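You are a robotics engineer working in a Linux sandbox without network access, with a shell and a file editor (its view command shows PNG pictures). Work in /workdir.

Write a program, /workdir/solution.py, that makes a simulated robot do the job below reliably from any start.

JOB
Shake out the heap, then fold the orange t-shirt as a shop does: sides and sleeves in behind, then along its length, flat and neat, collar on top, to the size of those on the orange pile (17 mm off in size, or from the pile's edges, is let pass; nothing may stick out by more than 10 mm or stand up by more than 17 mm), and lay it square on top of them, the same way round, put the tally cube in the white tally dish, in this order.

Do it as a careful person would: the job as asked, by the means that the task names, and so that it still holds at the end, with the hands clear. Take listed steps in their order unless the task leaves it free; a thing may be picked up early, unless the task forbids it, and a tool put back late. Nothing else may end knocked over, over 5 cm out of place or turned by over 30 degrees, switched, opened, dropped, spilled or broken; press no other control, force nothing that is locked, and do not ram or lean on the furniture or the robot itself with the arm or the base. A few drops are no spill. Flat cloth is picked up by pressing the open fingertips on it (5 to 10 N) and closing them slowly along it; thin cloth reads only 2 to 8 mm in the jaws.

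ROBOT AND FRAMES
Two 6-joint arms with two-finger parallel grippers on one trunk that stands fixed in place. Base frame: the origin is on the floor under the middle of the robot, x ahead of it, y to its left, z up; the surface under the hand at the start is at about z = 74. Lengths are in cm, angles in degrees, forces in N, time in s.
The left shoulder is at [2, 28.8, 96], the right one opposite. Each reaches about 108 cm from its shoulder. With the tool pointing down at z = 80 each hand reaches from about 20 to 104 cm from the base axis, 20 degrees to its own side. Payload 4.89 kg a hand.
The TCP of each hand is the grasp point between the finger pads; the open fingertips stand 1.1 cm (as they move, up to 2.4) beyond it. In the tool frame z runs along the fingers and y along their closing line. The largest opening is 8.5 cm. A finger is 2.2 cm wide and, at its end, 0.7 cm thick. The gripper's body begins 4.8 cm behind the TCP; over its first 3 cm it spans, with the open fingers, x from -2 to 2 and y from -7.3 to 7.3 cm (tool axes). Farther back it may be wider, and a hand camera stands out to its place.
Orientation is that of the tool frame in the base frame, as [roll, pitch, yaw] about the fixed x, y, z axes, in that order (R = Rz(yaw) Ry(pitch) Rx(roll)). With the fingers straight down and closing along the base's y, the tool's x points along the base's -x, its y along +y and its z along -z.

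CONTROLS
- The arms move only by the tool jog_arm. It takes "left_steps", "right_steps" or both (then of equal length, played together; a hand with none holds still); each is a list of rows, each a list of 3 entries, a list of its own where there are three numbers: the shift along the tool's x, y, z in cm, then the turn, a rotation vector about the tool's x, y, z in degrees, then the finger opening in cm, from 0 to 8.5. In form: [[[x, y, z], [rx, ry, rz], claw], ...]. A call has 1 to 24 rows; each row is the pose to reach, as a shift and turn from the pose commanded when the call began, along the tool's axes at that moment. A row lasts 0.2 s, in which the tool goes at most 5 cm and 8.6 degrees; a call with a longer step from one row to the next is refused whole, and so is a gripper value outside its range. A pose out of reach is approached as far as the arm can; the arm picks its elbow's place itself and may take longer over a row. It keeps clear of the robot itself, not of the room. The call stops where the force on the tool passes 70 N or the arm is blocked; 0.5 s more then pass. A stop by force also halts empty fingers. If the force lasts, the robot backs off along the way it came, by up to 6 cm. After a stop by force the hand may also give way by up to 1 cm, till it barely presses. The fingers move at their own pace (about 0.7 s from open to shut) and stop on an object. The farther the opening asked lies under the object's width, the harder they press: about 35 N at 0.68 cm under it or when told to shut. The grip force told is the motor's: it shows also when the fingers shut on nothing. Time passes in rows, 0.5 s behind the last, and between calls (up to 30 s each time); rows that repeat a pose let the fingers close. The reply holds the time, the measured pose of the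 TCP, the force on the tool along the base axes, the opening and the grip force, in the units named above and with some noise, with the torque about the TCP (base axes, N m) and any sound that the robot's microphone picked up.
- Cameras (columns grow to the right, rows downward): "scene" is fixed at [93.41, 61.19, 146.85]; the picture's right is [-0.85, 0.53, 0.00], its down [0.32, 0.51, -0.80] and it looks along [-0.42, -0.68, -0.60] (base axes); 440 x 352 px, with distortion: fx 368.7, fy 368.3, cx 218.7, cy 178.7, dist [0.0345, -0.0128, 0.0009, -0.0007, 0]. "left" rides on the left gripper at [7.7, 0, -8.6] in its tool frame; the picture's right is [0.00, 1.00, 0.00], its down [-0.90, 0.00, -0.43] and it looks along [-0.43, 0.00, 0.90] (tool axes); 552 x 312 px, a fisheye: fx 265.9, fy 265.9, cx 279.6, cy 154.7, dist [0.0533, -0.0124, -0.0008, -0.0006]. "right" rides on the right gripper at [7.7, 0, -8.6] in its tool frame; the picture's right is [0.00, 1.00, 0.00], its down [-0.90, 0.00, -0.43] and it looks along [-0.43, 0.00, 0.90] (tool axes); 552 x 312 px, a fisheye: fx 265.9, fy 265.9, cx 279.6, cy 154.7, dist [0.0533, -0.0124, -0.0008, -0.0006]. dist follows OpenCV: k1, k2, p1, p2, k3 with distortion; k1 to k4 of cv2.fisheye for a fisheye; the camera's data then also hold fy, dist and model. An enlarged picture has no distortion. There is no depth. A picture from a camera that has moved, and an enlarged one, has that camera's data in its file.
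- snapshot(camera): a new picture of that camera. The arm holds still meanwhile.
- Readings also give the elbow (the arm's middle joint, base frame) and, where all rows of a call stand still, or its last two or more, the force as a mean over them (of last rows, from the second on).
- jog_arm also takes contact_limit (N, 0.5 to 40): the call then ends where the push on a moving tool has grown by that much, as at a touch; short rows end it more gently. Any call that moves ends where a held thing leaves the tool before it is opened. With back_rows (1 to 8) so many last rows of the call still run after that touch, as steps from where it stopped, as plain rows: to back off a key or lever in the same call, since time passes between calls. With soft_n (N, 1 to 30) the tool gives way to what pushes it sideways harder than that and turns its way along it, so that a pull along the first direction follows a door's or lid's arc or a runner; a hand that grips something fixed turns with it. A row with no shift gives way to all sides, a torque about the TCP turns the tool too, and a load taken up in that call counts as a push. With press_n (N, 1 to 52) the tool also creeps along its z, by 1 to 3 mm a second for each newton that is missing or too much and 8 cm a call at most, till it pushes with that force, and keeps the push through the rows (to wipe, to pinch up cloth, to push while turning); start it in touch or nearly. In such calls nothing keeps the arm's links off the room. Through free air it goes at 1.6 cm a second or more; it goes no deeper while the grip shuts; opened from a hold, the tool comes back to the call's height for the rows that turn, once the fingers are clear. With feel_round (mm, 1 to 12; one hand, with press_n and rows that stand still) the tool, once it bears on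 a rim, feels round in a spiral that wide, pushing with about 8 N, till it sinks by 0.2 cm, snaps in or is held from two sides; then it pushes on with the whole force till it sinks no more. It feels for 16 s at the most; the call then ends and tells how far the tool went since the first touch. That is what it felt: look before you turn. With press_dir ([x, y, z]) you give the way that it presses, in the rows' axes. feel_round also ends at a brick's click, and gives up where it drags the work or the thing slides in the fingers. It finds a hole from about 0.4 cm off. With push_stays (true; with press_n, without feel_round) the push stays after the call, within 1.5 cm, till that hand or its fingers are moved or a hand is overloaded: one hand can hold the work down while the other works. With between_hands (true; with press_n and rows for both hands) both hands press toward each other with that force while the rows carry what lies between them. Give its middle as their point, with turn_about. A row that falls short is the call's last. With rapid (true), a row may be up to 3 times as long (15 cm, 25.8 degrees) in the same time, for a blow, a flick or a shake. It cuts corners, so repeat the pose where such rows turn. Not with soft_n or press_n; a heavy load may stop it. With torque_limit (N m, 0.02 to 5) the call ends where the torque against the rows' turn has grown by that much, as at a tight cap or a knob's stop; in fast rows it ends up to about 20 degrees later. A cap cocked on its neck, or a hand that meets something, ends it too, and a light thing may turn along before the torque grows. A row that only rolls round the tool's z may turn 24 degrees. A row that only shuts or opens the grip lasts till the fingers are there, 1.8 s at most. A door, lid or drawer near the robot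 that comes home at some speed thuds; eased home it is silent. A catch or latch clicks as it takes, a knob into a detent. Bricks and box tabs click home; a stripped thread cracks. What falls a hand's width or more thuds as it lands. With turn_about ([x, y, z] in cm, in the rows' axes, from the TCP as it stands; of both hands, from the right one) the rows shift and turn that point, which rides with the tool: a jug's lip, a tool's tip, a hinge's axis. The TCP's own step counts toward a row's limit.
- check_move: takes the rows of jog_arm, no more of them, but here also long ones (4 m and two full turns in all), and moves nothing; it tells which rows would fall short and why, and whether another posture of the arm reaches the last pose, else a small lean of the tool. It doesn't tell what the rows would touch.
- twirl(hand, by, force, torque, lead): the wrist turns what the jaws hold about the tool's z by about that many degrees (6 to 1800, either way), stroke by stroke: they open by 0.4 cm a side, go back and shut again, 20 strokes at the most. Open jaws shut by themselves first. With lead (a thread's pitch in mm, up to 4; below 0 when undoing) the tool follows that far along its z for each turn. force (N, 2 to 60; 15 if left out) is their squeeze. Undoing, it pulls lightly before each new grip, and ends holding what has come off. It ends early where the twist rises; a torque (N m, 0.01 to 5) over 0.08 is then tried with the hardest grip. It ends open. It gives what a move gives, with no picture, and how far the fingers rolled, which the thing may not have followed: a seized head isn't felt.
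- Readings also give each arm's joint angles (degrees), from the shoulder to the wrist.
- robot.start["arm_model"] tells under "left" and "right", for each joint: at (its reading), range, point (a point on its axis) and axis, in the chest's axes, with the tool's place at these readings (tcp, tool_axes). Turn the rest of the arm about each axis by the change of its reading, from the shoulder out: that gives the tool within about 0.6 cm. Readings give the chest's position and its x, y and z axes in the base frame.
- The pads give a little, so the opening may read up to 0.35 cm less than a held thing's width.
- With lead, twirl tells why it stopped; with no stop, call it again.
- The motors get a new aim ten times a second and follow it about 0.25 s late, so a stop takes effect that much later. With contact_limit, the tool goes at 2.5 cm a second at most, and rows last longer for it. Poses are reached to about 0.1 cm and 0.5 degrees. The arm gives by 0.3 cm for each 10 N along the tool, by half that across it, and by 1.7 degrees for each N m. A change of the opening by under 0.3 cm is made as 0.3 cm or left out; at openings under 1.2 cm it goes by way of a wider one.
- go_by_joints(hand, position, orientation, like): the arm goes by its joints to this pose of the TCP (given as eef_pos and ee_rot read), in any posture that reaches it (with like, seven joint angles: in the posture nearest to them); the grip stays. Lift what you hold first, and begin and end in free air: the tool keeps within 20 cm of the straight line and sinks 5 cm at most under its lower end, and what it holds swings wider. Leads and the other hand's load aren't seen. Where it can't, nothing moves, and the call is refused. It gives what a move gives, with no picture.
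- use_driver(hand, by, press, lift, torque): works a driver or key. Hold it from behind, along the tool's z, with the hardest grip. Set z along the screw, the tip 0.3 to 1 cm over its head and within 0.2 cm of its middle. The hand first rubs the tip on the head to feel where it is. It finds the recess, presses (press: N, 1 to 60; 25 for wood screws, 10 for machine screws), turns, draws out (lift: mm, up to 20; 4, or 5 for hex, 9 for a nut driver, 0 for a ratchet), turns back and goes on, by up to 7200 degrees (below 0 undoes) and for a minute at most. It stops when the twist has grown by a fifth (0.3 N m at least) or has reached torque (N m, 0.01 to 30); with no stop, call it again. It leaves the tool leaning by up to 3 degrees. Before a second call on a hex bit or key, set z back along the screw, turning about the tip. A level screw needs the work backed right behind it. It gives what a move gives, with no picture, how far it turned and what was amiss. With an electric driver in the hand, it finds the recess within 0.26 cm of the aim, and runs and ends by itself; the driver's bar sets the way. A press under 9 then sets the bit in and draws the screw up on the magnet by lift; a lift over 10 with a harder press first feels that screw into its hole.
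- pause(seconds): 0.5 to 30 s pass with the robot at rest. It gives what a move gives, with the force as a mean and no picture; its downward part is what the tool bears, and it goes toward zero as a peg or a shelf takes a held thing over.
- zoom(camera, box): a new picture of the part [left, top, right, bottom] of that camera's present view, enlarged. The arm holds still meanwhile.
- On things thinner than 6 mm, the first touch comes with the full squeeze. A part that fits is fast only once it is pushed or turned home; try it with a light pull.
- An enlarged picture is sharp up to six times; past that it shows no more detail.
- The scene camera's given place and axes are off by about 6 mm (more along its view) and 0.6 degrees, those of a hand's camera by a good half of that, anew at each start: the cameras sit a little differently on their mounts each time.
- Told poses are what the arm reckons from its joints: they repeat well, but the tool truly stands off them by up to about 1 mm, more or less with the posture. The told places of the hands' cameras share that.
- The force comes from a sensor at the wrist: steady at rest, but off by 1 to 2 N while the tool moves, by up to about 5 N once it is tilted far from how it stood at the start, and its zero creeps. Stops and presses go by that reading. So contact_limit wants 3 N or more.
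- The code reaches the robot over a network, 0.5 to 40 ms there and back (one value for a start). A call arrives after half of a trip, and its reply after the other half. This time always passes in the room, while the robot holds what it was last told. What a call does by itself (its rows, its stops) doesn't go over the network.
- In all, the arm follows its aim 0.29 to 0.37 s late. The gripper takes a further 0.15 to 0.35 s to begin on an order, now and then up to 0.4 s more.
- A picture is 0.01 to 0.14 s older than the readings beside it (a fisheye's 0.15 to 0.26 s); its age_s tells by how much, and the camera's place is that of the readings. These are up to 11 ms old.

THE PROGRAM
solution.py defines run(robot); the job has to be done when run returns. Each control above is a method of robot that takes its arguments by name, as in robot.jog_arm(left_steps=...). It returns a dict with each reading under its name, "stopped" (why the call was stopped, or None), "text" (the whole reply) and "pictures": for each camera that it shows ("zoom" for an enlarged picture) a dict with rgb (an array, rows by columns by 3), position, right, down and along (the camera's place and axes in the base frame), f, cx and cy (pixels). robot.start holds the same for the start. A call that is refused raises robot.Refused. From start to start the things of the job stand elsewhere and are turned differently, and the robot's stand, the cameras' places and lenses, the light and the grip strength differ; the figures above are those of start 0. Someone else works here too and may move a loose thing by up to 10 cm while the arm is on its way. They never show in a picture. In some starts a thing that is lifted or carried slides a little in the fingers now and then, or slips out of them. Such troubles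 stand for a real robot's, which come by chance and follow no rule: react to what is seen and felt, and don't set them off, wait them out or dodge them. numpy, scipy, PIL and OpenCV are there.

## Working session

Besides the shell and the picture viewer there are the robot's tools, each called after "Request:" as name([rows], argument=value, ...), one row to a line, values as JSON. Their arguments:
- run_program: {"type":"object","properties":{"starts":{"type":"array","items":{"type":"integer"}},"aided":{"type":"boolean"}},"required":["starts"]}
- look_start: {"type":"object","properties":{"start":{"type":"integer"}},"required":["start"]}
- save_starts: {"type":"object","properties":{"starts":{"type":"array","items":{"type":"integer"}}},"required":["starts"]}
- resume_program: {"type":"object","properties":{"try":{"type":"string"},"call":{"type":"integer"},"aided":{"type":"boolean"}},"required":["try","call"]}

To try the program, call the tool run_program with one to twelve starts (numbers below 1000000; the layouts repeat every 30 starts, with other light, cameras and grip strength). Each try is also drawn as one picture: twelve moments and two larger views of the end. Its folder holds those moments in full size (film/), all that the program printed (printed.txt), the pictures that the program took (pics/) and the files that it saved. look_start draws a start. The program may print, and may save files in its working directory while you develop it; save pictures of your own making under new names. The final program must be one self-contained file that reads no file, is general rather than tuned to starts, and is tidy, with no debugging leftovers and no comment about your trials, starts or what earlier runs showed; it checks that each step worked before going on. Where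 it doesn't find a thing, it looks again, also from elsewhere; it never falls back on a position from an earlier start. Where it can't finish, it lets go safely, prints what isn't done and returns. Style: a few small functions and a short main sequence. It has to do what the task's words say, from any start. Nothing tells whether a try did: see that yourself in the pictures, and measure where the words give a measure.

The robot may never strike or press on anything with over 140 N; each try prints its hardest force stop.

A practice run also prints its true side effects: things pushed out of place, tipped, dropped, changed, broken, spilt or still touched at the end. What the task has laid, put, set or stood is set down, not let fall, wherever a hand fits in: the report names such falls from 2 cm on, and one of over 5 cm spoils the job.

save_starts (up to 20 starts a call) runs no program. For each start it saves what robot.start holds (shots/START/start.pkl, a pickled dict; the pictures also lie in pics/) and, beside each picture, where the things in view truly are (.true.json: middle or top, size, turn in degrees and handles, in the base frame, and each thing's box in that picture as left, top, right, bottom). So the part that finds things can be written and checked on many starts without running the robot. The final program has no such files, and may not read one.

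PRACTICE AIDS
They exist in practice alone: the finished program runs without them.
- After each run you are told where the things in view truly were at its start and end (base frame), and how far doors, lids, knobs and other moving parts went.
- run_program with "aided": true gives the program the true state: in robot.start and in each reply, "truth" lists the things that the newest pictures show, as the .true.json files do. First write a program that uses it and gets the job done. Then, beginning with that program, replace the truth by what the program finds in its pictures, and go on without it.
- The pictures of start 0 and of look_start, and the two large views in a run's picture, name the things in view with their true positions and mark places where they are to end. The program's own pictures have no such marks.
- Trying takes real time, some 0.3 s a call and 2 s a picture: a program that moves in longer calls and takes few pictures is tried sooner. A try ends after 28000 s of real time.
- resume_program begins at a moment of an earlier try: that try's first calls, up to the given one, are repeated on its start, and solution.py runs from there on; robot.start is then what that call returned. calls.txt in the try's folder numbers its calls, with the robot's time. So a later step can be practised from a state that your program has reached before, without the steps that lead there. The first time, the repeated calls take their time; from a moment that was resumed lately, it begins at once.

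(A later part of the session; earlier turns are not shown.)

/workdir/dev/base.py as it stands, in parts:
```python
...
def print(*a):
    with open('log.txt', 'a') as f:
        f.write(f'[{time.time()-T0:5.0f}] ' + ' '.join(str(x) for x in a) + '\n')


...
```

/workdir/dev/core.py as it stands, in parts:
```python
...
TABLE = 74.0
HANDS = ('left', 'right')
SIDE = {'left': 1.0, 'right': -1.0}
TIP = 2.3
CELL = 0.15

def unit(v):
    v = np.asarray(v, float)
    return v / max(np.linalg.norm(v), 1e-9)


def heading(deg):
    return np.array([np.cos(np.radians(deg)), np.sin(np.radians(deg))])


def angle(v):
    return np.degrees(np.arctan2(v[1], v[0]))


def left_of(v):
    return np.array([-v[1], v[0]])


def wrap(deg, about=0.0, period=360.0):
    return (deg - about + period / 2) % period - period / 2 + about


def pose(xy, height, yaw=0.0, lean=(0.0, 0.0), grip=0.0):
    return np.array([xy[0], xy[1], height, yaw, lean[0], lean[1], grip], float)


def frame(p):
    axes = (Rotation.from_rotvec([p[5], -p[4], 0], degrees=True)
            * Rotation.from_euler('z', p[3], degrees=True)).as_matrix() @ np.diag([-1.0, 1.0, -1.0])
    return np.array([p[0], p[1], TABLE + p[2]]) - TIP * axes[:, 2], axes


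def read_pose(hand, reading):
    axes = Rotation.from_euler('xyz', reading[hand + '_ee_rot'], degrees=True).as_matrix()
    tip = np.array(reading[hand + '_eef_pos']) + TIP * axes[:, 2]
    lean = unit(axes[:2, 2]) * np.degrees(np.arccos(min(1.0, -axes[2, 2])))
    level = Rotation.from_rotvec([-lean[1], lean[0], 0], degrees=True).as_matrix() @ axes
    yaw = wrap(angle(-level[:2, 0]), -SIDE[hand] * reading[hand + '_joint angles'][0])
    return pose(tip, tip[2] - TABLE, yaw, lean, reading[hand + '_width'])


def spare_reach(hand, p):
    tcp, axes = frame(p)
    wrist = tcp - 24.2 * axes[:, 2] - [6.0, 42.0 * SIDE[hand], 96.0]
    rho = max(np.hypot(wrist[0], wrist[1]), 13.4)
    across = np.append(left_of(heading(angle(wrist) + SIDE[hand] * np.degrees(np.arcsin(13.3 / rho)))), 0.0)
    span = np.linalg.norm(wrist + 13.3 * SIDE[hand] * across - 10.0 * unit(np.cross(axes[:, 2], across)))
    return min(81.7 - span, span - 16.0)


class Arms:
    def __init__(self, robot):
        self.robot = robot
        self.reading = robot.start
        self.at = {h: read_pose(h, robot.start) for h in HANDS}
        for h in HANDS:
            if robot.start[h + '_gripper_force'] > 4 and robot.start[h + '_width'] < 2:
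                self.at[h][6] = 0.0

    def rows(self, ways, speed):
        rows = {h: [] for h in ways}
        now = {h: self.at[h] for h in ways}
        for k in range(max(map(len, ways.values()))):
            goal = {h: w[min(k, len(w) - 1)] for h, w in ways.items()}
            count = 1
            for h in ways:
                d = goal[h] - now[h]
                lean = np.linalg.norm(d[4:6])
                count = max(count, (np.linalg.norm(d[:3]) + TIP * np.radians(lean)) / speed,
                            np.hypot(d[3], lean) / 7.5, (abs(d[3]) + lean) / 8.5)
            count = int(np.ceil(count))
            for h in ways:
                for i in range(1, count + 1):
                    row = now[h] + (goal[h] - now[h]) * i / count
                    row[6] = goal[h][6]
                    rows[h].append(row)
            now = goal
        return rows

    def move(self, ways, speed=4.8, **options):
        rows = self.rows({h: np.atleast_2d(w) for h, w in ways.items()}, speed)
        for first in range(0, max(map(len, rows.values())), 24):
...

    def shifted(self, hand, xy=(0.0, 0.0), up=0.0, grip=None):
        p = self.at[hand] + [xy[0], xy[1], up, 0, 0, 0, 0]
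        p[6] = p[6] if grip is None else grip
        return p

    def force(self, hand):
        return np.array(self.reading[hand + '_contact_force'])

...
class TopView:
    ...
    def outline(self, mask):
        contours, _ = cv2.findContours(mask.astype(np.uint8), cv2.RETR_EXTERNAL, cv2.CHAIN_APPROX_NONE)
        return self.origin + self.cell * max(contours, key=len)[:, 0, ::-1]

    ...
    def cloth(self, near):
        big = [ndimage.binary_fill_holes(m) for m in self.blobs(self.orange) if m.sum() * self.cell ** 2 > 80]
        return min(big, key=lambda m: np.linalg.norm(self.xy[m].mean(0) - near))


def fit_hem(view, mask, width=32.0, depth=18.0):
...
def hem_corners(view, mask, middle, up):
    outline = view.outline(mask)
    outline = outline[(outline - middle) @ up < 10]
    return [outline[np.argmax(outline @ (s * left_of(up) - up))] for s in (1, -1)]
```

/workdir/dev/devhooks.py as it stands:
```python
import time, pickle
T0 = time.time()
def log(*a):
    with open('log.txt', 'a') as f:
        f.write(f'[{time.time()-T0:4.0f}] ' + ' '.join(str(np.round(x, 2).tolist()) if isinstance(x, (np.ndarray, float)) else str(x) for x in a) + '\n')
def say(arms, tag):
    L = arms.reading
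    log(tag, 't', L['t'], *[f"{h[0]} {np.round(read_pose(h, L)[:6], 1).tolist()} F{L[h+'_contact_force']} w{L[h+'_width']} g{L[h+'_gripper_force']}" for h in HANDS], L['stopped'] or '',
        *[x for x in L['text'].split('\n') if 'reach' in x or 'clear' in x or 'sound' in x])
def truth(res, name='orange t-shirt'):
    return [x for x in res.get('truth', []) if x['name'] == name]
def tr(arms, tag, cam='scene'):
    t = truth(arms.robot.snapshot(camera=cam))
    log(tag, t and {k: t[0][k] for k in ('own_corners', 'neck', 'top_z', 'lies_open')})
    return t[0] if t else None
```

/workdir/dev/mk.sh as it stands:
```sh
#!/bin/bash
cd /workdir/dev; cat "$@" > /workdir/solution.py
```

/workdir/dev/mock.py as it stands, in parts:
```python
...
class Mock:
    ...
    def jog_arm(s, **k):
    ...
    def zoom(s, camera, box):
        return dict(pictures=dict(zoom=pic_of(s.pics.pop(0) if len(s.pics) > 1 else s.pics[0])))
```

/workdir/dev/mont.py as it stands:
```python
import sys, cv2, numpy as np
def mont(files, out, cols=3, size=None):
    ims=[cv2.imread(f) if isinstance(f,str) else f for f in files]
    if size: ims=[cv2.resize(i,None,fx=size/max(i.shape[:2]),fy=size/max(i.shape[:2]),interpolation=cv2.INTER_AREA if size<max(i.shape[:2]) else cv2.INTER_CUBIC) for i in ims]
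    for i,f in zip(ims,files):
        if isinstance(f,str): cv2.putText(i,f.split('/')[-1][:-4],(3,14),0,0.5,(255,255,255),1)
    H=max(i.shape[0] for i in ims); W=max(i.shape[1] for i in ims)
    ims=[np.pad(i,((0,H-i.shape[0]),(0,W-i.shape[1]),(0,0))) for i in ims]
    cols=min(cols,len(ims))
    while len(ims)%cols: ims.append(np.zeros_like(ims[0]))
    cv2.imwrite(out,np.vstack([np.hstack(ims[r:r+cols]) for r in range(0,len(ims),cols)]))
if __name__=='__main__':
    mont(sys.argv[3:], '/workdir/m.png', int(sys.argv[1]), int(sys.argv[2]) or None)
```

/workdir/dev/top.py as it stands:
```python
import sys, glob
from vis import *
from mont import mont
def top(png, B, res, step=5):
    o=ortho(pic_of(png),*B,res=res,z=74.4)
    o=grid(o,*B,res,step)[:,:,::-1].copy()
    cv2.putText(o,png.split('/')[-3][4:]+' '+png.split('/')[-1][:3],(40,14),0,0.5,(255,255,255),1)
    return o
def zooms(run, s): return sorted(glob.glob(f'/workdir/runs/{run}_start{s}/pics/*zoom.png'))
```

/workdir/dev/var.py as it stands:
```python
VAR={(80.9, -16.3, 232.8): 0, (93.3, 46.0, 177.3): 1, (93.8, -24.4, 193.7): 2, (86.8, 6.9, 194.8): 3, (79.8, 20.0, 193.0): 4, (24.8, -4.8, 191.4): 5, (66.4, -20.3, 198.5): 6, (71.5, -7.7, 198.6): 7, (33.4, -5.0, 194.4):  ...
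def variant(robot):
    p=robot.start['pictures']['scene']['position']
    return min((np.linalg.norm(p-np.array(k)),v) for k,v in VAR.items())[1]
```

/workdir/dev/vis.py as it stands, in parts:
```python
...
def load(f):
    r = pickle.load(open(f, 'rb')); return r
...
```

```bash
cd /workdir; tail -1 runs/008_start282/log.txt; for s in 12 42 72 102 132 162 192 222 252 282 312 342; do echo == $s; grep -c . runs/008_start$s/log.txt; tail -1 runs/008_start$s/log.txt | cut -c1-260; grep -B12 Refused: runs/008_start$s/printed.txt | grep -E "line|Refused" | tr '\n' ' '; done; cat runs/008_start72/printed.txt
```

```text
[ 466] end t 43.4 l [90.7, 16.5, 7.5, -89.8, -8.1, -4.0] F[-1.3, -0.3, -0.7] w2.96 g0.1 r [91.1, -8.5, 8.9, 89.9, -3.1, 7.5] F[0.0, 0.1, 0.0] w3.0 g0.0  left hand out of reach, approached as far as the arm can: row 2 (row 2: joint 3 at its end (1 is at the shoulder); short by 2.5 cm and 0.0 degrees) right hand out of reach, approached as far as the arm can: row 2 (row 2: joint 3 at its end (1 is at the shoulder); short by 1.1 cm and 0.0 degrees)
== 12
16
[ 376] end t 43.4 l [74.0, 4.0, 36.1, -0.1, 0.2, 0.1] F[0.2, 0.2, 0.0] w8.48 g0.1 r [58.0, -38.0, 25.0, 89.8, -0.1, 0.0] F[-0.4, 0.4, 0.3] w4.0 g0.0 
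== 42
11
[ 419] shut t 33.8 l [76.3, 19.2, 0.4, -182.2, 0.5, -0.2] F[0.6, -1.1, 6.1] w0.0 g27.2 r [55.7, 20.0, 0.3, -2.4, 0.3, -0.0] F[-0.5, -1.2, 6.3] w0.6 g4.1 
9
[ 299] hem [76.2, 10.73] 106.78 2.05 [59.95, 5.85] [89.05, 12.3]
16
[ 327] end t 41.2 l [74.0, 3.9, 36.1, 0.2, 0.0, -0.0] F[0.5, -0.2, 0.0] w8.53 g0.0 r [57.7, -37.9, 24.8, 90.0, 0.2, 0.4] F[-0.2, 0.3, -0.3] w4.01 g0.2 
== 132
16
[ 540] end t 49.0 l [74.1, 3.9, 35.9, 0.1, -0.1, 0.2] F[-0.2, 1.3, 0.4] w8.51 g0.0 r [58.0, -38.1, 25.0, 90.0, -0.1, -0.1] F[-0.1, -0.4, 0.5] w4.03 g0.0 
== 162
16
[ 366] end t 42.8 l [73.9, 4.0, 36.0, 0.0, 0.3, 0.1] F[0.1, -0.4, -0.4] w8.53 g0.0 r [58.0, -38.0, 24.9, 90.3, 0.2, 0.5] F[-0.5, -0.5, 0.8] w4.0 g0.1 
== 192
16
[ 352] end t 42.4 l [74.0, 4.1, 36.0, 0.1, 0.1, 0.2] F[0.1, -0.2, 0.0] w8.51 g0.0 r [57.9, -38.0, 25.0, 90.1, 0.1, 0.0] F[0.0, 0.0, -0.4] w4.0 g0.0 
== 222
16
[ 484] end t 46.4 l [74.2, 4.0, 35.8, -0.0, -0.3, 0.0] F[0.3, 0.8, 0.3] w8.52 g0.1 r [58.4, -38.1, 24.5, 90.2, -0.3, -0.0] F[-0.1, -0.2, 0.3] w4.04 g0.1 
== 252
16
[ 350] end t 40.5 l [73.9, 4.0, 36.1, 0.0, 0.3, 0.1] F[0.0, -0.3, 0.1] w8.52 g0.0 r [58.2, -38.1, 24.8, 90.1, -0.1, 0.4] F[-0.5, 1.3, -0.4] w4.0 g0.2 
== 282
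15
[ 466] end t 43.4 l [90.7, 16.5, 7.5, -89.8, -8.1, -4.0] F[-1.3, -0.3, -0.7] w2.96 g0.1 r [91.1, -8.5, 8.9, 89.9, -3.1, 7.5] F[0.0, 0.1, 0.0] w3.0 g0.0  left hand out of reach, approached as far as the arm can: row 2 (row 2: joint 3 at its end (1 is at the sho
== 312
15
[ 516] end t 47.6 l [90.7, 16.5, 7.4, -90.0, -8.0, -3.7] F[0.4, 0.1, -0.4] w2.95 g0.1 r [91.0, -8.5, 8.9, 90.4, -3.0, 6.9] F[0.1, -0.3, -1.0] w3.0 g0.0  left hand out of reach, approached as far as the arm can: row 2 (row 2: joint 3 at its end (1 is at the sho
== 342
11
[ 374] shut t 29.8 l [90.2, 10.3, 1.5, -187.5, -0.0, 0.5] F[-0.3, -0.1, 0.3] w0.19 g38.0 r [65.7, 14.5, 0.7, -9.5, -0.2, 0.1] F[0.1, 0.1, 0.0] w0.0 g30.4 
  File "<frozen runpy>", line 203, in _run_module_as_main
  File "<frozen runpy>", line 88, in _run_code
  File "solution.py", line 308, in run
    pinch(arms, spots, mode=mode)
    ~~~~~^^^^^^^^^^^^^^^^^^^^^^^^
  File "solution.py", line 237, in pinch
    arms.move({h: [at(p, max(8, min(14, arms.at[h][2]))), at(p, 2.5)] for h, p in spots.items()})
    ~~~~~~~~~^^^^^^^^^^^^^^^^^^^^^^^^^^^^^^^^^^^^^^^^^^^^^^^^^^^^^^^^^^^^^^^^^^^^^^^^^^^^^^^^^^^^
  File "solution.py", line 103, in move
    self.reading = self.robot.jog_arm(**steps, **options)
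                   ~~~~~~~~~~~~~~~~~~^^^^^^^^^^^^^^^^^^^^
           ~~~~~~~~~~~~^^
Refused: row 1 steps farther than a row can; nothing moved
```

```bash
cd /workdir; python3 - <<'E'
import json,glob
import numpy as np
for s in range(30):
    T={}
    for f in glob.glob(f'shots/{s}/pics/000_*.true.json'):
        for t in json.load(open(f))['things']:
            T.setdefault(t['name'],t)
    if s==0:
        for k,t in T.items(): print(k,{a:b for a,b in t.items() if a!='box'})
    def g(n):
        for k,t in T.items():
            if n in k:
                p=t.get('centre') or t.get('top') or t.get('middle'); return np.round(p[:2]).astype(int).tolist()+([round(t.get('yaw',t.get('turn',0)))] if 'pile' in n else [])
    print(s,'heap',g('t-shirt'),'pile',g('pile'),'cube',g('cube'),'dish',g('dish'))
E
```

```text
orange t-shirt {'name': 'orange t-shirt', 'centre': [58.0, -6.3, 77.2], 'corners': [[48.0, -2.4, 74.2], [65.6, -15.9, 74.3], [68.3, -11.0, 74.3], [52.7, 5.2, 74.8]], 'top_z': 85.1, 'own_corners': [[65.9, -5.5, 74.1], [58.7, -6.7, 74.1], [52.6, 3.3, 74.1], [63.9, -13.7, 74.1]], 'lies_open': 0.21, 'neck': [49.6, -4.5, 74.5]}
tally cube {'name': 'tally cube', 'centre': [59.5, 24.7, 75.2], 'size': [2.5, 2.5, 2.5], 'yaw': 75.0, 'tilt': 0, 'foot_top_z': [74.0, 76.5]}
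white tally dish {'name': 'white tally dish', 'top': [77.8, -71.4, 74.3], 'size': [5.6, 5.6], 'yaw': -6.0}
folded orange t-shirt {'name': 'folded orange t-shirt', 'centre': [64.3, -48.4, 77.1], 'size': [18.9, 22.9, 2.1], 'yaw': -110.0, 'tilt': 0, 'foot_top_z': [76.1, 78.2]}
0 heap [58, -6] pile None cube [60, 25] dish [78, -71]
1 heap [85, 5] pile None cube [71, 38] dish [96, -49]
2 heap [72, 4] pile None cube [70, 40] dish [97, -49]
3 heap [63, 10] pile None cube [62, 40] dish [87, -54]
4 heap [63, -22] pile None cube [56, 13] dish [78, -79]
5 heap [47, 7] pile None cube [45, 41] dish [72, -48]
6 heap [44, 9] pile None cube [35, 44] dish [59, -50]
7 heap [54, 17] pile None cube [40, 50] dish [66, -46]
8 heap [67, 44] pile None cube [54, 71] dish [80, -15]
9 heap [60, 13] pile None cube [52, 50] dish [76, -46]
10 heap [70, -6] pile None cube [60, 31] dish [88, -59]
11 heap [66, -2] pile None cube [60, 30] dish [78, -62]
12 heap [61, 7] pile None cube [60, 38] dish [88, -58]
13 heap [70, 59] pile None cube [64, 88] dish [84, -9]
14 heap [70, 13] pile None cube [64, 40] dish [84, -59]
15 heap [68, 2] pile None cube [59, 30] dish [88, -68]
16 heap [66, 13] pile None cube [70, 40] dish [90, -51]
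17 heap [55, 37] pile None cube [45, 62] dish [72, -33]
18 heap [49, 15] pile None cube [37, 40] dish [63, -47]
19 heap [64, -18] pile None cube [51, 19] dish [72, -80]
20 heap [83, 9] pile None cube [70, 37] dish [95, -50]
21 heap [68, 14] pile None cube [69, 41] dish [91, -50]
22 heap [64, -4] pile None cube [58, 21] dish [83, -70]
23 heap [73, 12] pile None cube [59, 38] dish [86, -48]
24 heap [68, -17] pile None cube [61, 20] dish [81, -78]
25 heap [68, 33] pile None cube [57, 60] dish [81, -23]
26 heap [40, -28] pile None cube [34, 0] dish [64, -93]
27 heap [69, 6] pile None cube [66, 35] dish [87, -62]
28 heap [52, 22] pile None cube [42, 50] dish [66, -48]
29 heap [59, 20] pile None cube [49, 52] dish [67, -44]
```

```bash
cd /workdir; python3 - <<'E'
import json,glob
import numpy as np
for s in range(30):
    T={}
    for f in glob.glob(f'shots/{s}/pics/000_*.true.json'):
        for t in json.load(open(f))['things']:
            T.setdefault(t['name'],t)
    def g(n):
        t=T.get(n)
        if not t: return None
        p=t.get('centre') or t.get('top'); return np.round(p[:2]).astype(int).tolist()+([round(t['yaw']), t['foot_top_z'][1]] if 'folded' in n else [])
    p=g('folded orange t-shirt')
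    print(s,'heap',g('orange t-shirt'),'pile',p,'dL',p and round(np.hypot(p[0]-6,p[1]-42)),'cube',g('tally cube'),'dish',g('white tally dish'))
E
```

```text
0 heap [58, -6] pile [64, -48, -110, 78.2] dL 107 cube [60, 25] dish [78, -71]
1 heap [85, 5] pile [71, -34, -107, 78.2] dL 100 cube [71, 38] dish [96, -49]
2 heap [72, 4] pile [73, -40, -101, 78.2] dL 106 cube [70, 40] dish [97, -49]
3 heap [63, 10] pile [61, -40, -85, 78.2] dL 99 cube [62, 40] dish [87, -54]
4 heap [63, -22] pile [62, -60, -95, 78.2] dL 116 cube [56, 13] dish [78, -79]
5 heap [47, 7] pile [46, -32, -79, 78.2] dL 84 cube [45, 41] dish [72, -48]
6 heap [44, 9] pile [41, -29, -70, 78.2] dL 79 cube [35, 44] dish [59, -50]
7 heap [54, 17] pile [47, -26, -98, 78.2] dL 79 cube [40, 50] dish [66, -46]
8 heap [67, 44] pile [57, 1, -97, 78.2] dL 65 cube [54, 71] dish [80, -15]
9 heap [60, 13] pile [57, -25, -105, 78.2] dL 84 cube [52, 50] dish [76, -46]
10 heap [70, -6] pile [64, -48, -95, 78.2] dL 107 cube [60, 31] dish [88, -59]
11 heap [66, -2] pile [56, -42, -74, 78.2] dL 98 cube [60, 30] dish [78, -62]
12 heap [61, 7] pile [63, -42, -98, 78.2] dL 102 cube [60, 38] dish [88, -58]
13 heap [70, 59] pile [72, 12, -90, 78.2] dL 72 cube [64, 88] dish [84, -9]
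14 heap [70, 13] pile [60, -39, -95, 78.2] dL 97 cube [64, 40] dish [84, -59]
15 heap [68, 2] pile [68, -47, -81, 78.2] dL 108 cube [59, 30] dish [88, -68]
16 heap [66, 13] pile [72, -31, -84, 78.2] dL 98 cube [70, 40] dish [90, -51]
17 heap [55, 37] pile [58, -11, -110, 78.2] dL 74 cube [45, 62] dish [72, -33]
18 heap [49, 15] pile [37, -36, -81, 78.2] dL 84 cube [37, 40] dish [63, -47]
19 heap [64, -18] pile [56, -57, -83, 78.2] dL 111 cube [51, 19] dish [72, -80]
20 heap [83, 9] pile [71, -42, -106, 78.2] dL 106 cube [70, 37] dish [95, -50]
21 heap [68, 14] pile [68, -35, -84, 78.2] dL 99 cube [69, 41] dish [91, -50]
22 heap [64, -4] pile [59, -59, -66, 78.2] dL 114 cube [58, 21] dish [83, -70]
23 heap [73, 12] pile [61, -35, -96, 78.2] dL 95 cube [59, 38] dish [86, -48]
24 heap [68, -17] pile [67, -54, -102, 78.2] dL 114 cube [61, 20] dish [81, -78]
25 heap [68, 33] pile [53, -14, -88, 78.2] dL 73 cube [57, 60] dish [81, -23]
26 heap [40, -28] pile [34, -77, -86, 78.2] dL 122 cube [34, 0] dish [64, -93]
27 heap [69, 6] pile [75, -40, -83, 78.2] dL 107 cube [66, 35] dish [87, -62]
28 heap [52, 22] pile [45, -26, -90, 78.2] dL 78 cube [42, 50] dish [66, -48]
29 heap [59, 20] pile [51, -19, -69, 78.2] dL 76 cube [49, 52] dish [67, -44]
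```

```bash
cd /workdir/dev; python3 - <<'E'
from top import *
ims=[]
for r,s,k in [('008',12,-1),('008',102,-1),('008',192,-1),('007',12,-1),('007',42,-1),('007',102,-1)]:
    z=zooms(r,s)
    try: ims.append(top(z[k],(42,102,-28,34),0.13))
    except Exception as e: print(r,s,e,z)
mont(ims,'/workdir/m.png',3)
E
sed -n 1,60p vis.py
```

```text
import numpy as np, cv2, pickle, json
def project(pic, pts):
    d = np.asarray(pts, float) - pic['position']
    x, y, z = d @ pic['right'], d @ pic['down'], d @ pic['along']
    model = pic.get('model')
    if model == 'fisheye':
        r = np.hypot(x, y) + 1e-9
        t = np.arctan2(r, z); k = pic['dist']
        s = t * (1 + k[0]*t**2 + k[1]*t**4 + k[2]*t**6 + k[3]*t**8) / r
        u, v = x * s, y * s
        bad = t > 1.3
    else:
        bad = z < 1e-3
        z = np.maximum(z, 1e-3)
        u, v = x / z, y / z
        if model == 'radial':
            k1, k2, p1, p2, k3 = pic['dist']; r2 = u*u + v*v
            bad |= r2 > 1.2
            g = 1 + k1*r2 + k2*r2**2 + k3*r2**3
            u, v = u*g + 2*p1*u*v + p2*(r2 + 2*u*u), v*g + p1*(r2 + 2*v*v) + 2*p2*u*v
    out = np.stack([pic['f'] * u + pic['cx'], pic.get('fy', pic['f']) * v + pic['cy']], -1)
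    out[bad] = -99
    return out
def ortho(pic, x0, x1, y0, y1, res=0.25, z=74.0):
    """rows: x from x1 (top) to x0; cols: y from y1 (left) to y0"""
    X, Y = np.meshgrid(np.arange(x1, x0, -res), np.arange(y1, y0, -res), indexing='ij')
    uv = project(pic, np.stack([X, Y, np.full_like(X, z)], -1)).astype(np.float32)
    return cv2.remap(pic['rgb'], uv[..., 0], uv[..., 1], cv2.INTER_LINEAR)
def grid(im, x0, x1, y0, y1, res, step=10):
    im = np.ascontiguousarray(im)
    for x in range(int(np.ceil(x0/step)*step), int(x1)+1, step):
        r = int(round((x1-x)/res)); 
        cv2.line(im, (0, r), (6, r), (255,255,255)); cv2.putText(im, str(x), (7, r+4), 0, 0.35, (255,255,255))
        for y in range(int(np.ceil(y0/step)*step), int(y1)+1, step):
            c = int(round((y1-y)/res)); cv2.circle(im, (c, r), 1, (0,255,255), -1)
    for y in range(int(np.ceil(y0/step)*step), int(y1)+1, step):
        c = int(round((y1-y)/res)); cv2.putText(im, str(y), (c-8, im.shape[0]-3), 0, 0.35, (255,255,255))
    return im
def load(f):
    r = pickle.load(open(f, 'rb')); return r
def pic_of(png):
    p = json.load(open(png[:-4] + '.json'))
    p = {k: (np.array(v) if isinstance(v, list) else v) for k, v in p.items()}
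    p['rgb'] = cv2.imread(png)[:, :, ::-1].copy(); return p
```

View /workdir/m.png

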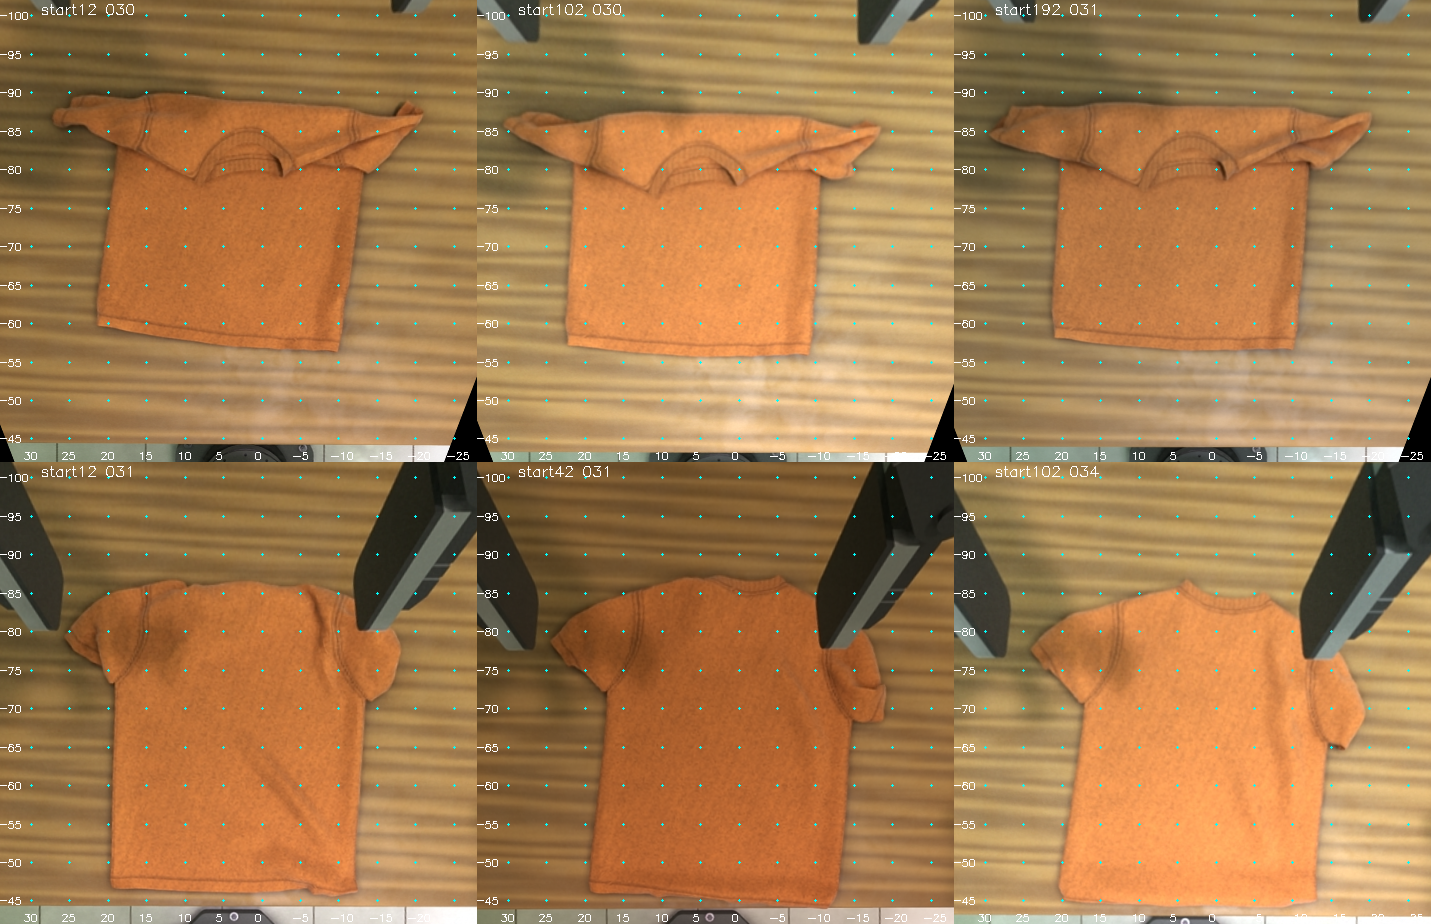

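```bash
cd /workdir/dev; python3 - <<'E'
s=open('core.py').read()
a=s.index('def frame(p):'); b=s.index('def read_pose')
s=s[:a]+'''def frame(p):
    c, s = heading(p[3])
    axes = cv2.Rodrigues(np.radians([p[5], -p[4], 0.0]))[0] @ [[-c, -s, 0], [-s, c, 0], [0, 0, -1.0]]
    return np.array([p[0], p[1], TABLE + p[2]]) - TIP * axes[:, 2], axes


'''+s[b:]
a=s.index('def spare_reach'); b=s.index('    def shifted')
s=s[:a]+'''def spare_reach(hand, p):
    tcp, axes = frame(p)
    z = axes[:, 2]
    wrist = tcp - 24.2 * z - [*BASE[hand], 96.0]
    rho = max(np.hypot(wrist[0], wrist[1]), 13.4)
    ax, ay = left_of(heading(angle(wrist) + SIDE[hand] * np.degrees(np.arcsin(13.3 / rho))))
    link = unit([-z[2] * ay, z[2] * ax, z[0] * ay - z[1] * ax])
    return 81.7 - np.linalg.norm(wrist + 13.3 * SIDE[hand] * np.array([ax, ay, 0.0]) - 10.0 * link)


def within_reach(hand, p, way=None, spare=2.0):
    if spare_reach(hand, p) >= spare:
        return p
    out = unit(p[:2] - BASE[hand])
    step = np.zeros(7)
    step[4:6] = out if way is None else way * np.sign(way @ out)
    leans = np.arange(0.0, 76.0, 7.5)
    room = np.array([spare_reach(hand, p + k * step) for k in leans])
    best = room.argmax() + 1
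    return p + np.interp(spare, room[:best], leans[:best]) * step


def stride(a, b, speed, turn):
    (p, r), (q, s) = frame(a), frame(b)
    turned = np.degrees(np.arccos(np.clip((np.trace(r.T @ s) - 1) / 2, -1, 1)))
    return max(np.linalg.norm(q - p) / speed, turned / turn)


class Arms:
    def __init__(self, robot):
        self.robot = robot
        self.reading = robot.start
        self.at = {h: read_pose(h, robot.start) for h in HANDS}
        for h in HANDS:
            if robot.start[h + '_gripper_force'] > 4 and robot.start[h + '_width'] < 2:
                self.at[h][6] = 0.0

    def rows(self, ways, speed, turn):
        rows = {h: [self.at[h]] for h in ways}
        for k in range(max(map(len, ways.values()))):
            goal = {h: within_reach(h, w[min(k, len(w) - 1)]) for h, w in ways.items()}
            count = max(1, *(int(np.ceil(max(stride(rows[h][-1], goal[h], speed, turn),
                                             abs(goal[h][3] - rows[h][-1][3]) / turn))) for h in ways))
            while True:
                leg = {h: [within_reach(h, p, spare=1.0) for p in np.linspace(rows[h][-1], goal[h], count + 1)[1:]] for h in ways}
                if count > 60 or all(stride(a, b, speed, turn) < 1.02 for h in ways for a, b in zip(rows[h][-1:] + leg[h], leg[h])):
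                    break
                count += 1 + count // 5
            for h in ways:
                rows[h] += [np.append(p[:6], goal[h][6]) for p in leg[h]]
        return {h: r[1:] for h, r in rows.items()}

    def move(self, ways, speed=4.8, **options):
        rows = self.rows({h: np.atleast_2d(w) for h, w in ways.items()}, speed, 24.0 if options.get('rapid') else 8.2)
        for first in range(0, max(map(len, rows.values())), 24):
            steps = {h + '_steps': [] for h in rows}
            for h in rows:
                origin, axes = frame(self.at[h])
                for row in rows[h][first:first + 24]:
                    tcp, turned = frame(row)
                    turn = Rotation.from_matrix(axes.T @ turned).as_rotvec(degrees=True)
                    steps[h + '_steps'].append([(axes.T @ (tcp - origin)).tolist(), turn.tolist(), float(row[6])])
                    self.at[h] = row
            self.reading = self.robot.jog_arm(**steps, **options)
            told = {h: read_pose(h, self.reading) for h in rows}
            if self.reading['stopped'] or any(np.linalg.norm(told[h][:3] - self.at[h][:3]) > 1.5 for h in rows):
                for h in rows:
                    self.at[h] = np.append(told[h][:6], self.at[h][6])
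                return False
        return True

'''+s[b:]
s=s.replace("TIP = 2.3\n","BASE = {'left': np.array([6.0, 42.0]), 'right': np.array([6.0, -42.0])}\nTIP = 2.3\n")
open('core.py','w').write(s)
E
cat > acts.py <<'E'
def other(hand):
    return 'right' if hand == 'left' else 'left'


def risen(arms, hand, height=10.0):
    p = arms.at[hand]
    return arms.shifted(hand, up=max(0.0, height - p[2]))


def look(arms, centre, hand='left', height=36.0, half=34.0, level=0.4):
    o = other(hand)
    ok = arms.move({hand: [risen(arms, hand), pose(centre + [6, 0], height, 0, grip=8.5)],
                    o: [risen(arms, o), pose((max(35, centre[0] - 15), centre[1] + 38 * SIDE[o]), 25, -45 * SIDE[o], grip=4)]})
    if not ok: say(arms, 'look stopped')
    return TopView(arms.robot.zoom(camera=hand, box=[100, 0, 460, 110])['pictures']['zoom'], centre, half, level)


def pinch(arms, spots, press=6.0, height=0.0, slide=None):
    spots = {h: within_reach(h, p, heading(p[3]), 3.0) for h, p in spots.items()}
    def at(p, h):
        return np.r_[p[:2], h + 1.1 * np.sin(np.radians(np.linalg.norm(p[4:6]))), p[3:]]
    ok = arms.move({h: [at(p, max(8, min(14, arms.at[h][2]))), at(p, height + 2.5)] for h, p in spots.items()})
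    if not ok: say(arms, 'approach stopped')
    idle = {h: arms.force(h)[2] for h in spots}
    arms.move({h: at(p, height) for h, p in spots.items()}, speed=1.5); say(arms, 'down')
    fix = {h: np.clip(0.04 * (arms.force(h)[2] - idle[h] - press), -0.25, 0.6) if press else 0.0 for h in spots}
    slide = slide or {h: np.zeros(2) for h in spots}
    arms.move({h: [arms.shifted(h, up=fix[h]), arms.shifted(h, slide[h] / 2, fix[h], 0.0)] + 3 * [arms.shifted(h, slide[h], fix[h] + 0.05, 0.0)] for h in spots})
    say(arms, 'shut')


def pair(centre, height, span, deg=0.0, lean=0.0, grip=0.0, splay=0.0):
    n = left_of(heading(deg))
    return {h: pose(centre + SIDE[h] * span / 2 * n, height, deg - 90 * SIDE[h], lean * heading(deg) - splay * SIDE[h] * n, grip) for h in HANDS}


def both(*pairs):
    return {h: [p[h] for p in pairs] for h in pairs[0]}


def let_go(arms, hands, away):
    arms.move({h: [arms.shifted(h, up=0.2, grip=3.0)] for h in hands})
    arms.move({h: [arms.shifted(h, 2.0 * away, 0.7, 3.0), arms.shifted(h, 3.5 * away, 3.0, 3.0), arms.shifted(h, 4 * away, 7.0, 3.0)] for h in hands})


def arc(start, end, height, arch, lean):
    way = []
    span = np.linalg.norm(end - start[:2])
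    for t in (0.2, 0.4, 0.6, 0.8, 1.0):
        p = start.copy()
        p[:2] += (end - start[:2]) * (0.5 * t + 0.25 * (1 - np.cos(np.pi * t)))
        p[2] += (height - start[2]) * t + arch * span / 2 * np.sin(np.pi * t)
        p[4:6] -= lean * t * unit(end - start[:2])
        way.append(p)
    return way

E
cat > e5.py <<'E'
def V(*a): return np.array(a, float)
def sides(view, mask, mid, up, lo=3, hi=21):
    o = view.outline(mask); n = left_of(up); U = (o - mid) @ up; N = (o - mid) @ n
    us = np.arange(lo, hi + 1, 2.0)
    L = np.array([N[abs(U - u) < 0.6].max() for u in us]); R = np.array([N[abs(U - u) < 0.6].min() for u in us])
    k, c = np.polyfit(us, (L + R) / 2, 1)
    return mid + c * n, unit(up + k * n), np.median(L - R)
def stage1(arms, robot, y):
    sh = truth(robot.start)[0]
    c = np.array(sh['centre'])[:2]; oc = np.array(sh['own_corners'])[:, :2]
    a = angle(oc[0] - c) - 6
    Z = np.array([heading(a), left_of(heading(a))]).T
    pinch(arms, dict(left=pose(oc[2] + Z @ V(1.0, -0.2), 0, a - 37, grip=3.5), right=pose(oc[3] + Z @ V(0.5, -1.2), 0, a, grip=3.5)))
    x0 = 44; d = 45.0
    P = lambda x, h, d, lean=0: pair(V(x, y), h, d, 0, lean)
    arms.move(both({h: arms.shifted(h, up=8) for h in HANDS}, P(56, 30, 28), P(x0, 37, 42), P(x0, 37, d))); say(arms, 'up')
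    arms.move(both(P(x0, 33, d - 1), P(x0, 40, d - 1), P(x0, 33, d - 1), P(x0, 40, d - 1), P(x0, 35, d), P(x0, 35, d)), speed=14, rapid=True)
    arms.move(both(P(x0 + 2, 32, d), P(x0 + 18, 25, d), P(x0 + 36, 3, d, -20), P(x0 + 38, 1.2, d, -20)), speed=4)
    say(arms, 'laid')
    let_go(arms, HANDS, V(1, 0))
def stage2(arms, y, s2, k):
    P = lambda x, h, d, lean=0: pair(V(x, y), h, d, 0, lean)
    view = look(arms, V(68, y)); tr(arms, 'one', 'left')
    m = view.cloth(V(68, y)); mid, up, fit = fit_hem(view, m); cl, cr = hem_corners(view, m, mid, up)
    log('hem', mid, angle(up), fit, cl, cr)
    deg = angle(cl - cr) - 90; u = heading(deg); n = left_of(u)
    if s2 == 3:
        o = view.outline(m); top = np.percentile((o - mid) @ up, 85)
        base = mid + up * (top - 7.5)
        pinch(arms, pair(base, 0, 17, deg, grip=3.5, splay=8), press=0, height=(0.35, 0.55, 0.75)[k])
        arms.move({h: arc(arms.at[h], arms.at[h][:2] + 14 * up, 1.0, 0.9, 15) for h in HANDS}, speed=3); say(arms, 'flipped')
        let_go(arms, HANDS, up)
        return
    spots = dict(left=pose(cl + 1.2 * u - 1.6 * n, 0, deg - 90, grip=3.5), right=pose(cr + 1.2 * u + 1.6 * n, 0, deg + 90, grip=3.5))
    pinch(arms, spots)
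    d = np.linalg.norm(spots['left'][:2] - spots['right'][:2]) + 0.2
    if s2 == 0:
        arms.move(both(P(60, 12, d), P(96, 45, d, 45), P(96, 45, d, 45))); say(arms, 'up'); tr(arms, 'hang')
        arms.move(both(P(94, 42, d, 45), P(80, 35, d, 35), P(52, 3, d, 25), P(49, 1.2, d, 25)), speed=4)
    if s2 == 1:
        arms.move(both(P(60, 12, d), P(96, 45, d, 45), P(96, 45, d, 45))); say(arms, 'up'); tr(arms, 'hang')
        arms.move(both(P(58, 3, d, 25), P(49, 1.2, d, 25)), speed=4)
    if s2 == 2:
        arms.move(both(P(54, 12, d), P(52, 46, d, 20), P(52, 46, d, 20))); say(arms, 'up'); tr(arms, 'hang')
        arms.move(both(P(64, 44, d, 25), P(78, 46, d, 30), P(88, 48, d, 35), P(88, 46, d, 35), P(78, 36, d, 35), P(68, 25, d, 30), P(59, 14, d, 25), P(53, 6, d, 25), P(50, 2.5, d, 25), P(49, 1.2, d, 25)), speed=14.5, rapid=True)
    say(arms, 'laid')
    let_go(arms, HANDS, V(-1, 0))
def fold_sides(arms, y, k):
    view = look(arms, V(68, y)); tr(arms, 'two', 'left')
    m = view.cloth(V(68, y)); mid, up, fit = fit_hem(view, m); corners = dict(zip(HANDS, hem_corners(view, m, mid, up)))
    mid, up, wide = sides(view, m, mid, up); n = left_of(up); deg = angle(up)
    o = view.outline(m); U = (o - mid) @ up; N = (o - mid) @ n
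    length = U[abs(N) < 8].max()
    log('flat', mid, deg, fit, wide, length)
    for h in HANDS:
        s = SIDE[h]; out = s * n
        tip = o[U > 20][np.argmax(s * N[U > 20])]
        near = o[np.linalg.norm(o - tip, axis=1) < 3.0].mean(0)
        at = {h: near + (tip - near) @ out * out - 1.6 * out, other(h): corners[h] + 1.6 * up - 1.2 * out}
        slide = k != 1
        pinch(arms, {g: pose(p, 0, deg, grip=3.5) for g, p in at.items()}, slide={g: -1.7 * out * slide for g in at})
        ends = {g: p - 1.9 * out - 2 * ((p - 1.9 * out - mid) @ out - 9.3) * out for g, p in at.items()}
        log('fold', h, *at.values(), *ends.values())
        arms.move({g: arc(arms.at[g], ends[g], 1.5, 0.5 if k == 2 else 0.8, 25) for g in at}, speed=3); say(arms, 'over')
        let_go(arms, HANDS, -out)
        view = look(arms, V(68, y)); tr(arms, 'side', 'left')
    return view, mid, up
def fold_length(arms, view, mid, up, y, k):
    m = view.cloth(V(68, y)); mid, up, wide = sides(view, m, mid, up, 4, 34); n = left_of(up); deg = angle(up)
    o = view.outline(m); U = (o - mid) @ up; N = (o - mid) @ n
    lo, hi = np.median(U[(abs(N) < 7) & (U < 8)]), U[abs(N) < 8].max()
    log('strip', mid, deg, wide, lo, hi)
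    pinch(arms, pair(mid + (lo + 1.4) * up, 0, wide - 4.5, deg, grip=4.0, splay=10), height=0.1, slide={h: 1.9 * up for h in HANDS})
    shift = 2 * (hi - 22.5 - (lo + 3.4)) - 1.0
    arms.move({h: arc(arms.at[h], arms.at[h][:2] + shift * up, 2.5, 0.8, 20) for h in HANDS}, speed=3); say(arms, 'over')
    let_go(arms, HANDS, up)
    return mid + (hi - 11) * up, up
def transfer(arms, robot, centre, up, pile, k):
    view = look(arms, centre, level=1.5); tr(arms, 'packet', 'left')
    m = view.cloth(centre); o = view.outline(m); n = left_of(up); U = (o - centre) @ up; N = (o - centre) @ n
    nm = (np.percentile(N, 90) + np.percentile(N, 10)) / 2
    edge = centre + nm * n + U[abs(N - nm) < 2].min() * up
    log('packet', np.ptp(U), np.ptp(N), edge)
    arms.move({'left': pose((45, 45), 30, 0, grip=4)})
    grip = (4.0, 5.5, 7.0)[k]
    pinch(arms, {'right': pose(edge + (grip / 2 - 1.0) * up, 0, angle(up) + 90, grip=grip)}, height=0.35, slide={'right': grip / 4 * up})
    c = np.array(pile['centre'][:2]); pd = wrap(pile['yaw'] + 90, 0, 180); pu = heading(pd)
    R = lambda u, h, lean=0: pose(c + u * pu, 4.2 + h, pd - 90, lean * pu)
    p = arms.at['right']
    arms.move({'right': [arms.shifted('right', 3 * up, 8), arms.shifted('right', 14 * up, 22), arms.shifted('right', 18 * up, 29)]}, speed=4); say(arms, 'lifted')
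    arms.robot.zoom(camera='left', box=[0, 0, 552, 312]); tr(arms, 'hang')
    arms.move({'right': [R(15, 26), R(15, 26)]}); tr(arms, 'hang')
    arms.move({'right': [R(14, 22), R(6, 17, 10), R(-7, 3.5, 25), R(-9.5, 1.5, 30)]}, speed=3); say(arms, 'set')
    let_go(arms, ['right'], -pu)
    look(arms, c, 'right', level=5); tr(arms, 'done', 'right')
def run(robot):
    arms = Arms(robot)
    v = variant(robot); log('variant', v)
    pile = max(truth(robot.start, 'folded orange t-shirt'), key=lambda t: t['centre'][2], default=dict(centre=[62.8, -41.7], yaw=-98))
    y = 4; k = v % 3
    try:
        stage1(arms, robot, y)
        stage2(arms, y, v // 3, k)
        view, mid, up = fold_sides(arms, y, k)
        centre, up = fold_length(arms, view, mid, up, y, k)
        transfer(arms, robot, centre, up, pile, k)
    except Exception:
        import traceback; log(traceback.format_exc())
E
./mk.sh core.py devhooks.py acts.py var.py e5.py
cat > t.py <<'E'
import sys, runpy, glob, time
from mock import *
g=runpy.run_path('/workdir/solution.py')
import os
if os.path.exists('log.txt'): os.remove('log.txt')
z=lambda r,s: sorted(glob.glob(f'/workdir/runs/{r}_start{s}/pics/*zoom.png'))[-1]
for s in sys.argv[1:]:
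    m=Mock(int(s),[z('008',102),z('007',102)])
    t=time.time(); g['run'](m); print(s,m.t,time.time()-t)
E
python3 t.py 12 282; grep -v " t " log.txt | cut -c1-200
```

```text
12 103.20000000000002 1.3148300647735596
282 98.5 1.2628719806671143
[   0] variant 0
[   0] one {'own_corners': [[68.9, 5.2, 74.1], [61.6, 6.1, 74.1], [58.7, 17.4, 74.1], [64.6, -2.1, 74.1]], 'neck': [53.5, 10.9, 74.5], 'top_z': 85.1, 'lies_open': 0.21}
[   0] hem [56.22, 6.68] -3.26 0.3 [57.55, 22.2] [55.9, -8.7]
[   1] hang {'own_corners': [[68.9, 5.2, 74.1], [61.6, 6.1, 74.1], [58.7, 17.4, 74.1], [64.6, -2.1, 74.1]], 'neck': [53.5, 10.9, 74.5], 'top_z': 85.1, 'lies_open': 0.21}
[   1] two {'own_corners': [[68.9, 5.2, 74.1], [61.6, 6.1, 74.1], [58.7, 17.4, 74.1], [64.6, -2.1, 74.1]], 'neck': [53.5, 10.9, 74.5], 'top_z': 85.1, 'lies_open': 0.21}
[   1] flat [44.5, 4.49] -9.09 0.42 32.7 41.67
[   1] fold left [77.56, 22.27] [46.79, 18.36] [73.6, -2.48] [45.59, 10.83]
[   1] side {'own_corners': [[68.9, 5.2, 74.1], [61.6, 6.1, 74.1], [58.7, 17.4, 74.1], [64.6, -2.1, 74.1]], 'neck': [53.5, 10.9, 74.5], 'top_z': 85.1, 'lies_open': 0.21}
[   1] fold right [69.05, -17.64] [46.87, -11.82] [71.49, -2.39] [48.6, -1.01]
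[   1] side {'own_corners': [[68.9, 5.2, 74.1], [61.6, 6.1, 74.1], [58.7, 17.4, 74.1], [64.6, -2.1, 74.1]], 'neck': [53.5, 10.9, 74.5], 'top_z': 85.1, 'lies_open': 0.21}
[   1] strip [44.32, 3.32] -3.51 32.94 0.19 42.09
[   1] packet {'own_corners': [[68.9, 5.2, 74.1], [61.6, 6.1, 74.1], [58.7, 17.4, 74.1], [64.6, -2.1, 74.1]], 'neck': [53.5, 10.9, 74.5], 'top_z': 85.1, 'lies_open': 0.21}
[   1] packet 41.57 42.47 [44.53, 3.56]
[   1] hang {'own_corners': [[68.9, 5.2, 74.1], [61.6, 6.1, 74.1], [58.7, 17.4, 74.1], [64.6, -2.1, 74.1]], 'neck': [53.5, 10.9, 74.5], 'top_z': 85.1, 'lies_open': 0.21}
[   1] hang {'own_corners': [[68.9, 5.2, 74.1], [61.6, 6.1, 74.1], [58.7, 17.4, 74.1], [64.6, -2.1, 74.1]], 'neck': [53.5, 10.9, 74.5], 'top_z': 85.1, 'lies_open': 0.21}
[   1] done {'own_corners': [[68.9, 5.2, 74.1], [61.6, 6.1, 74.1], [58.7, 17.4, 74.1], [64.6, -2.1, 74.1]], 'neck': [53.5, 10.9, 74.5], 'top_z': 85.1, 'lies_open': 0.21}
[   1] variant 9
[   1] one {'own_corners': [[68.9, 5.2, 74.1], [61.6, 6.1, 74.1], [58.7, 17.4, 74.1], [64.6, -2.1, 74.1]], 'neck': [53.5, 10.9, 74.5], 'top_z': 85.1, 'lies_open': 0.21}
[   2] hem [56.22, 6.68] -3.26 0.3 [57.55, 22.2] [55.9, -8.7]
[   2] two {'own_corners': [[68.9, 5.2, 74.1], [61.6, 6.1, 74.1], [58.7, 17.4, 74.1], [64.6, -2.1, 74.1]], 'neck': [53.5, 10.9, 74.5], 'top_z': 85.1, 'lies_open': 0.21}
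[   2] flat [44.5, 4.49] -9.09 0.42 32.7 41.67
[   2] fold left [77.56, 22.27] [46.79, 18.36] [73.6, -2.48] [45.59, 10.83]
[   2] side {'own_corners': [[68.9, 5.2, 74.1], [61.6, 6.1, 74.1], [58.7, 17.4, 74.1], [64.6, -2.1, 74.1]], 'neck': [53.5, 10.9, 74.5], 'top_z': 85.1, 'lies_open': 0.21}
[   2] fold right [69.05, -17.64] [46.87, -11.82] [71.49, -2.39] [48.6, -1.01]
[   2] side {'own_corners': [[68.9, 5.2, 74.1], [61.6, 6.1, 74.1], [58.7, 17.4, 74.1], [64.6, -2.1, 74.1]], 'neck': [53.5, 10.9, 74.5], 'top_z': 85.1, 'lies_open': 0.21}
[   2] strip [44.32, 3.32] -3.51 32.94 0.19 42.09
[   2] packet {'own_corners': [[68.9, 5.2, 74.1], [61.6, 6.1, 74.1], [58.7, 17.4, 74.1], [64.6, -2.1, 74.1]], 'neck': [53.5, 10.9, 74.5], 'top_z': 85.1, 'lies_open': 0.21}
[   2] packet 41.57 42.47 [44.53, 3.56]
[   3] hang {'own_corners': [[68.9, 5.2, 74.1], [61.6, 6.1, 74.1], [58.7, 17.4, 74.1], [64.6, -2.1, 74.1]], 'neck': [53.5, 10.9, 74.5], 'top_z': 85.1, 'lies_open': 0.21}
[   3] hang {'own_corners': [[68.9, 5.2, 74.1], [61.6, 6.1, 74.1], [58.7, 17.4, 74.1], [64.6, -2.1, 74.1]], 'neck': [53.5, 10.9, 74.5], 'top_z': 85.1, 'lies_open': 0.21}
[   3] done {'own_corners': [[68.9, 5.2, 74.1], [61.6, 6.1, 74.1], [58.7, 17.4, 74.1], [64.6, -2.1, 74.1]], 'neck': [53.5, 10.9, 74.5], 'top_z': 85.1, 'lies_open': 0.21}
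```

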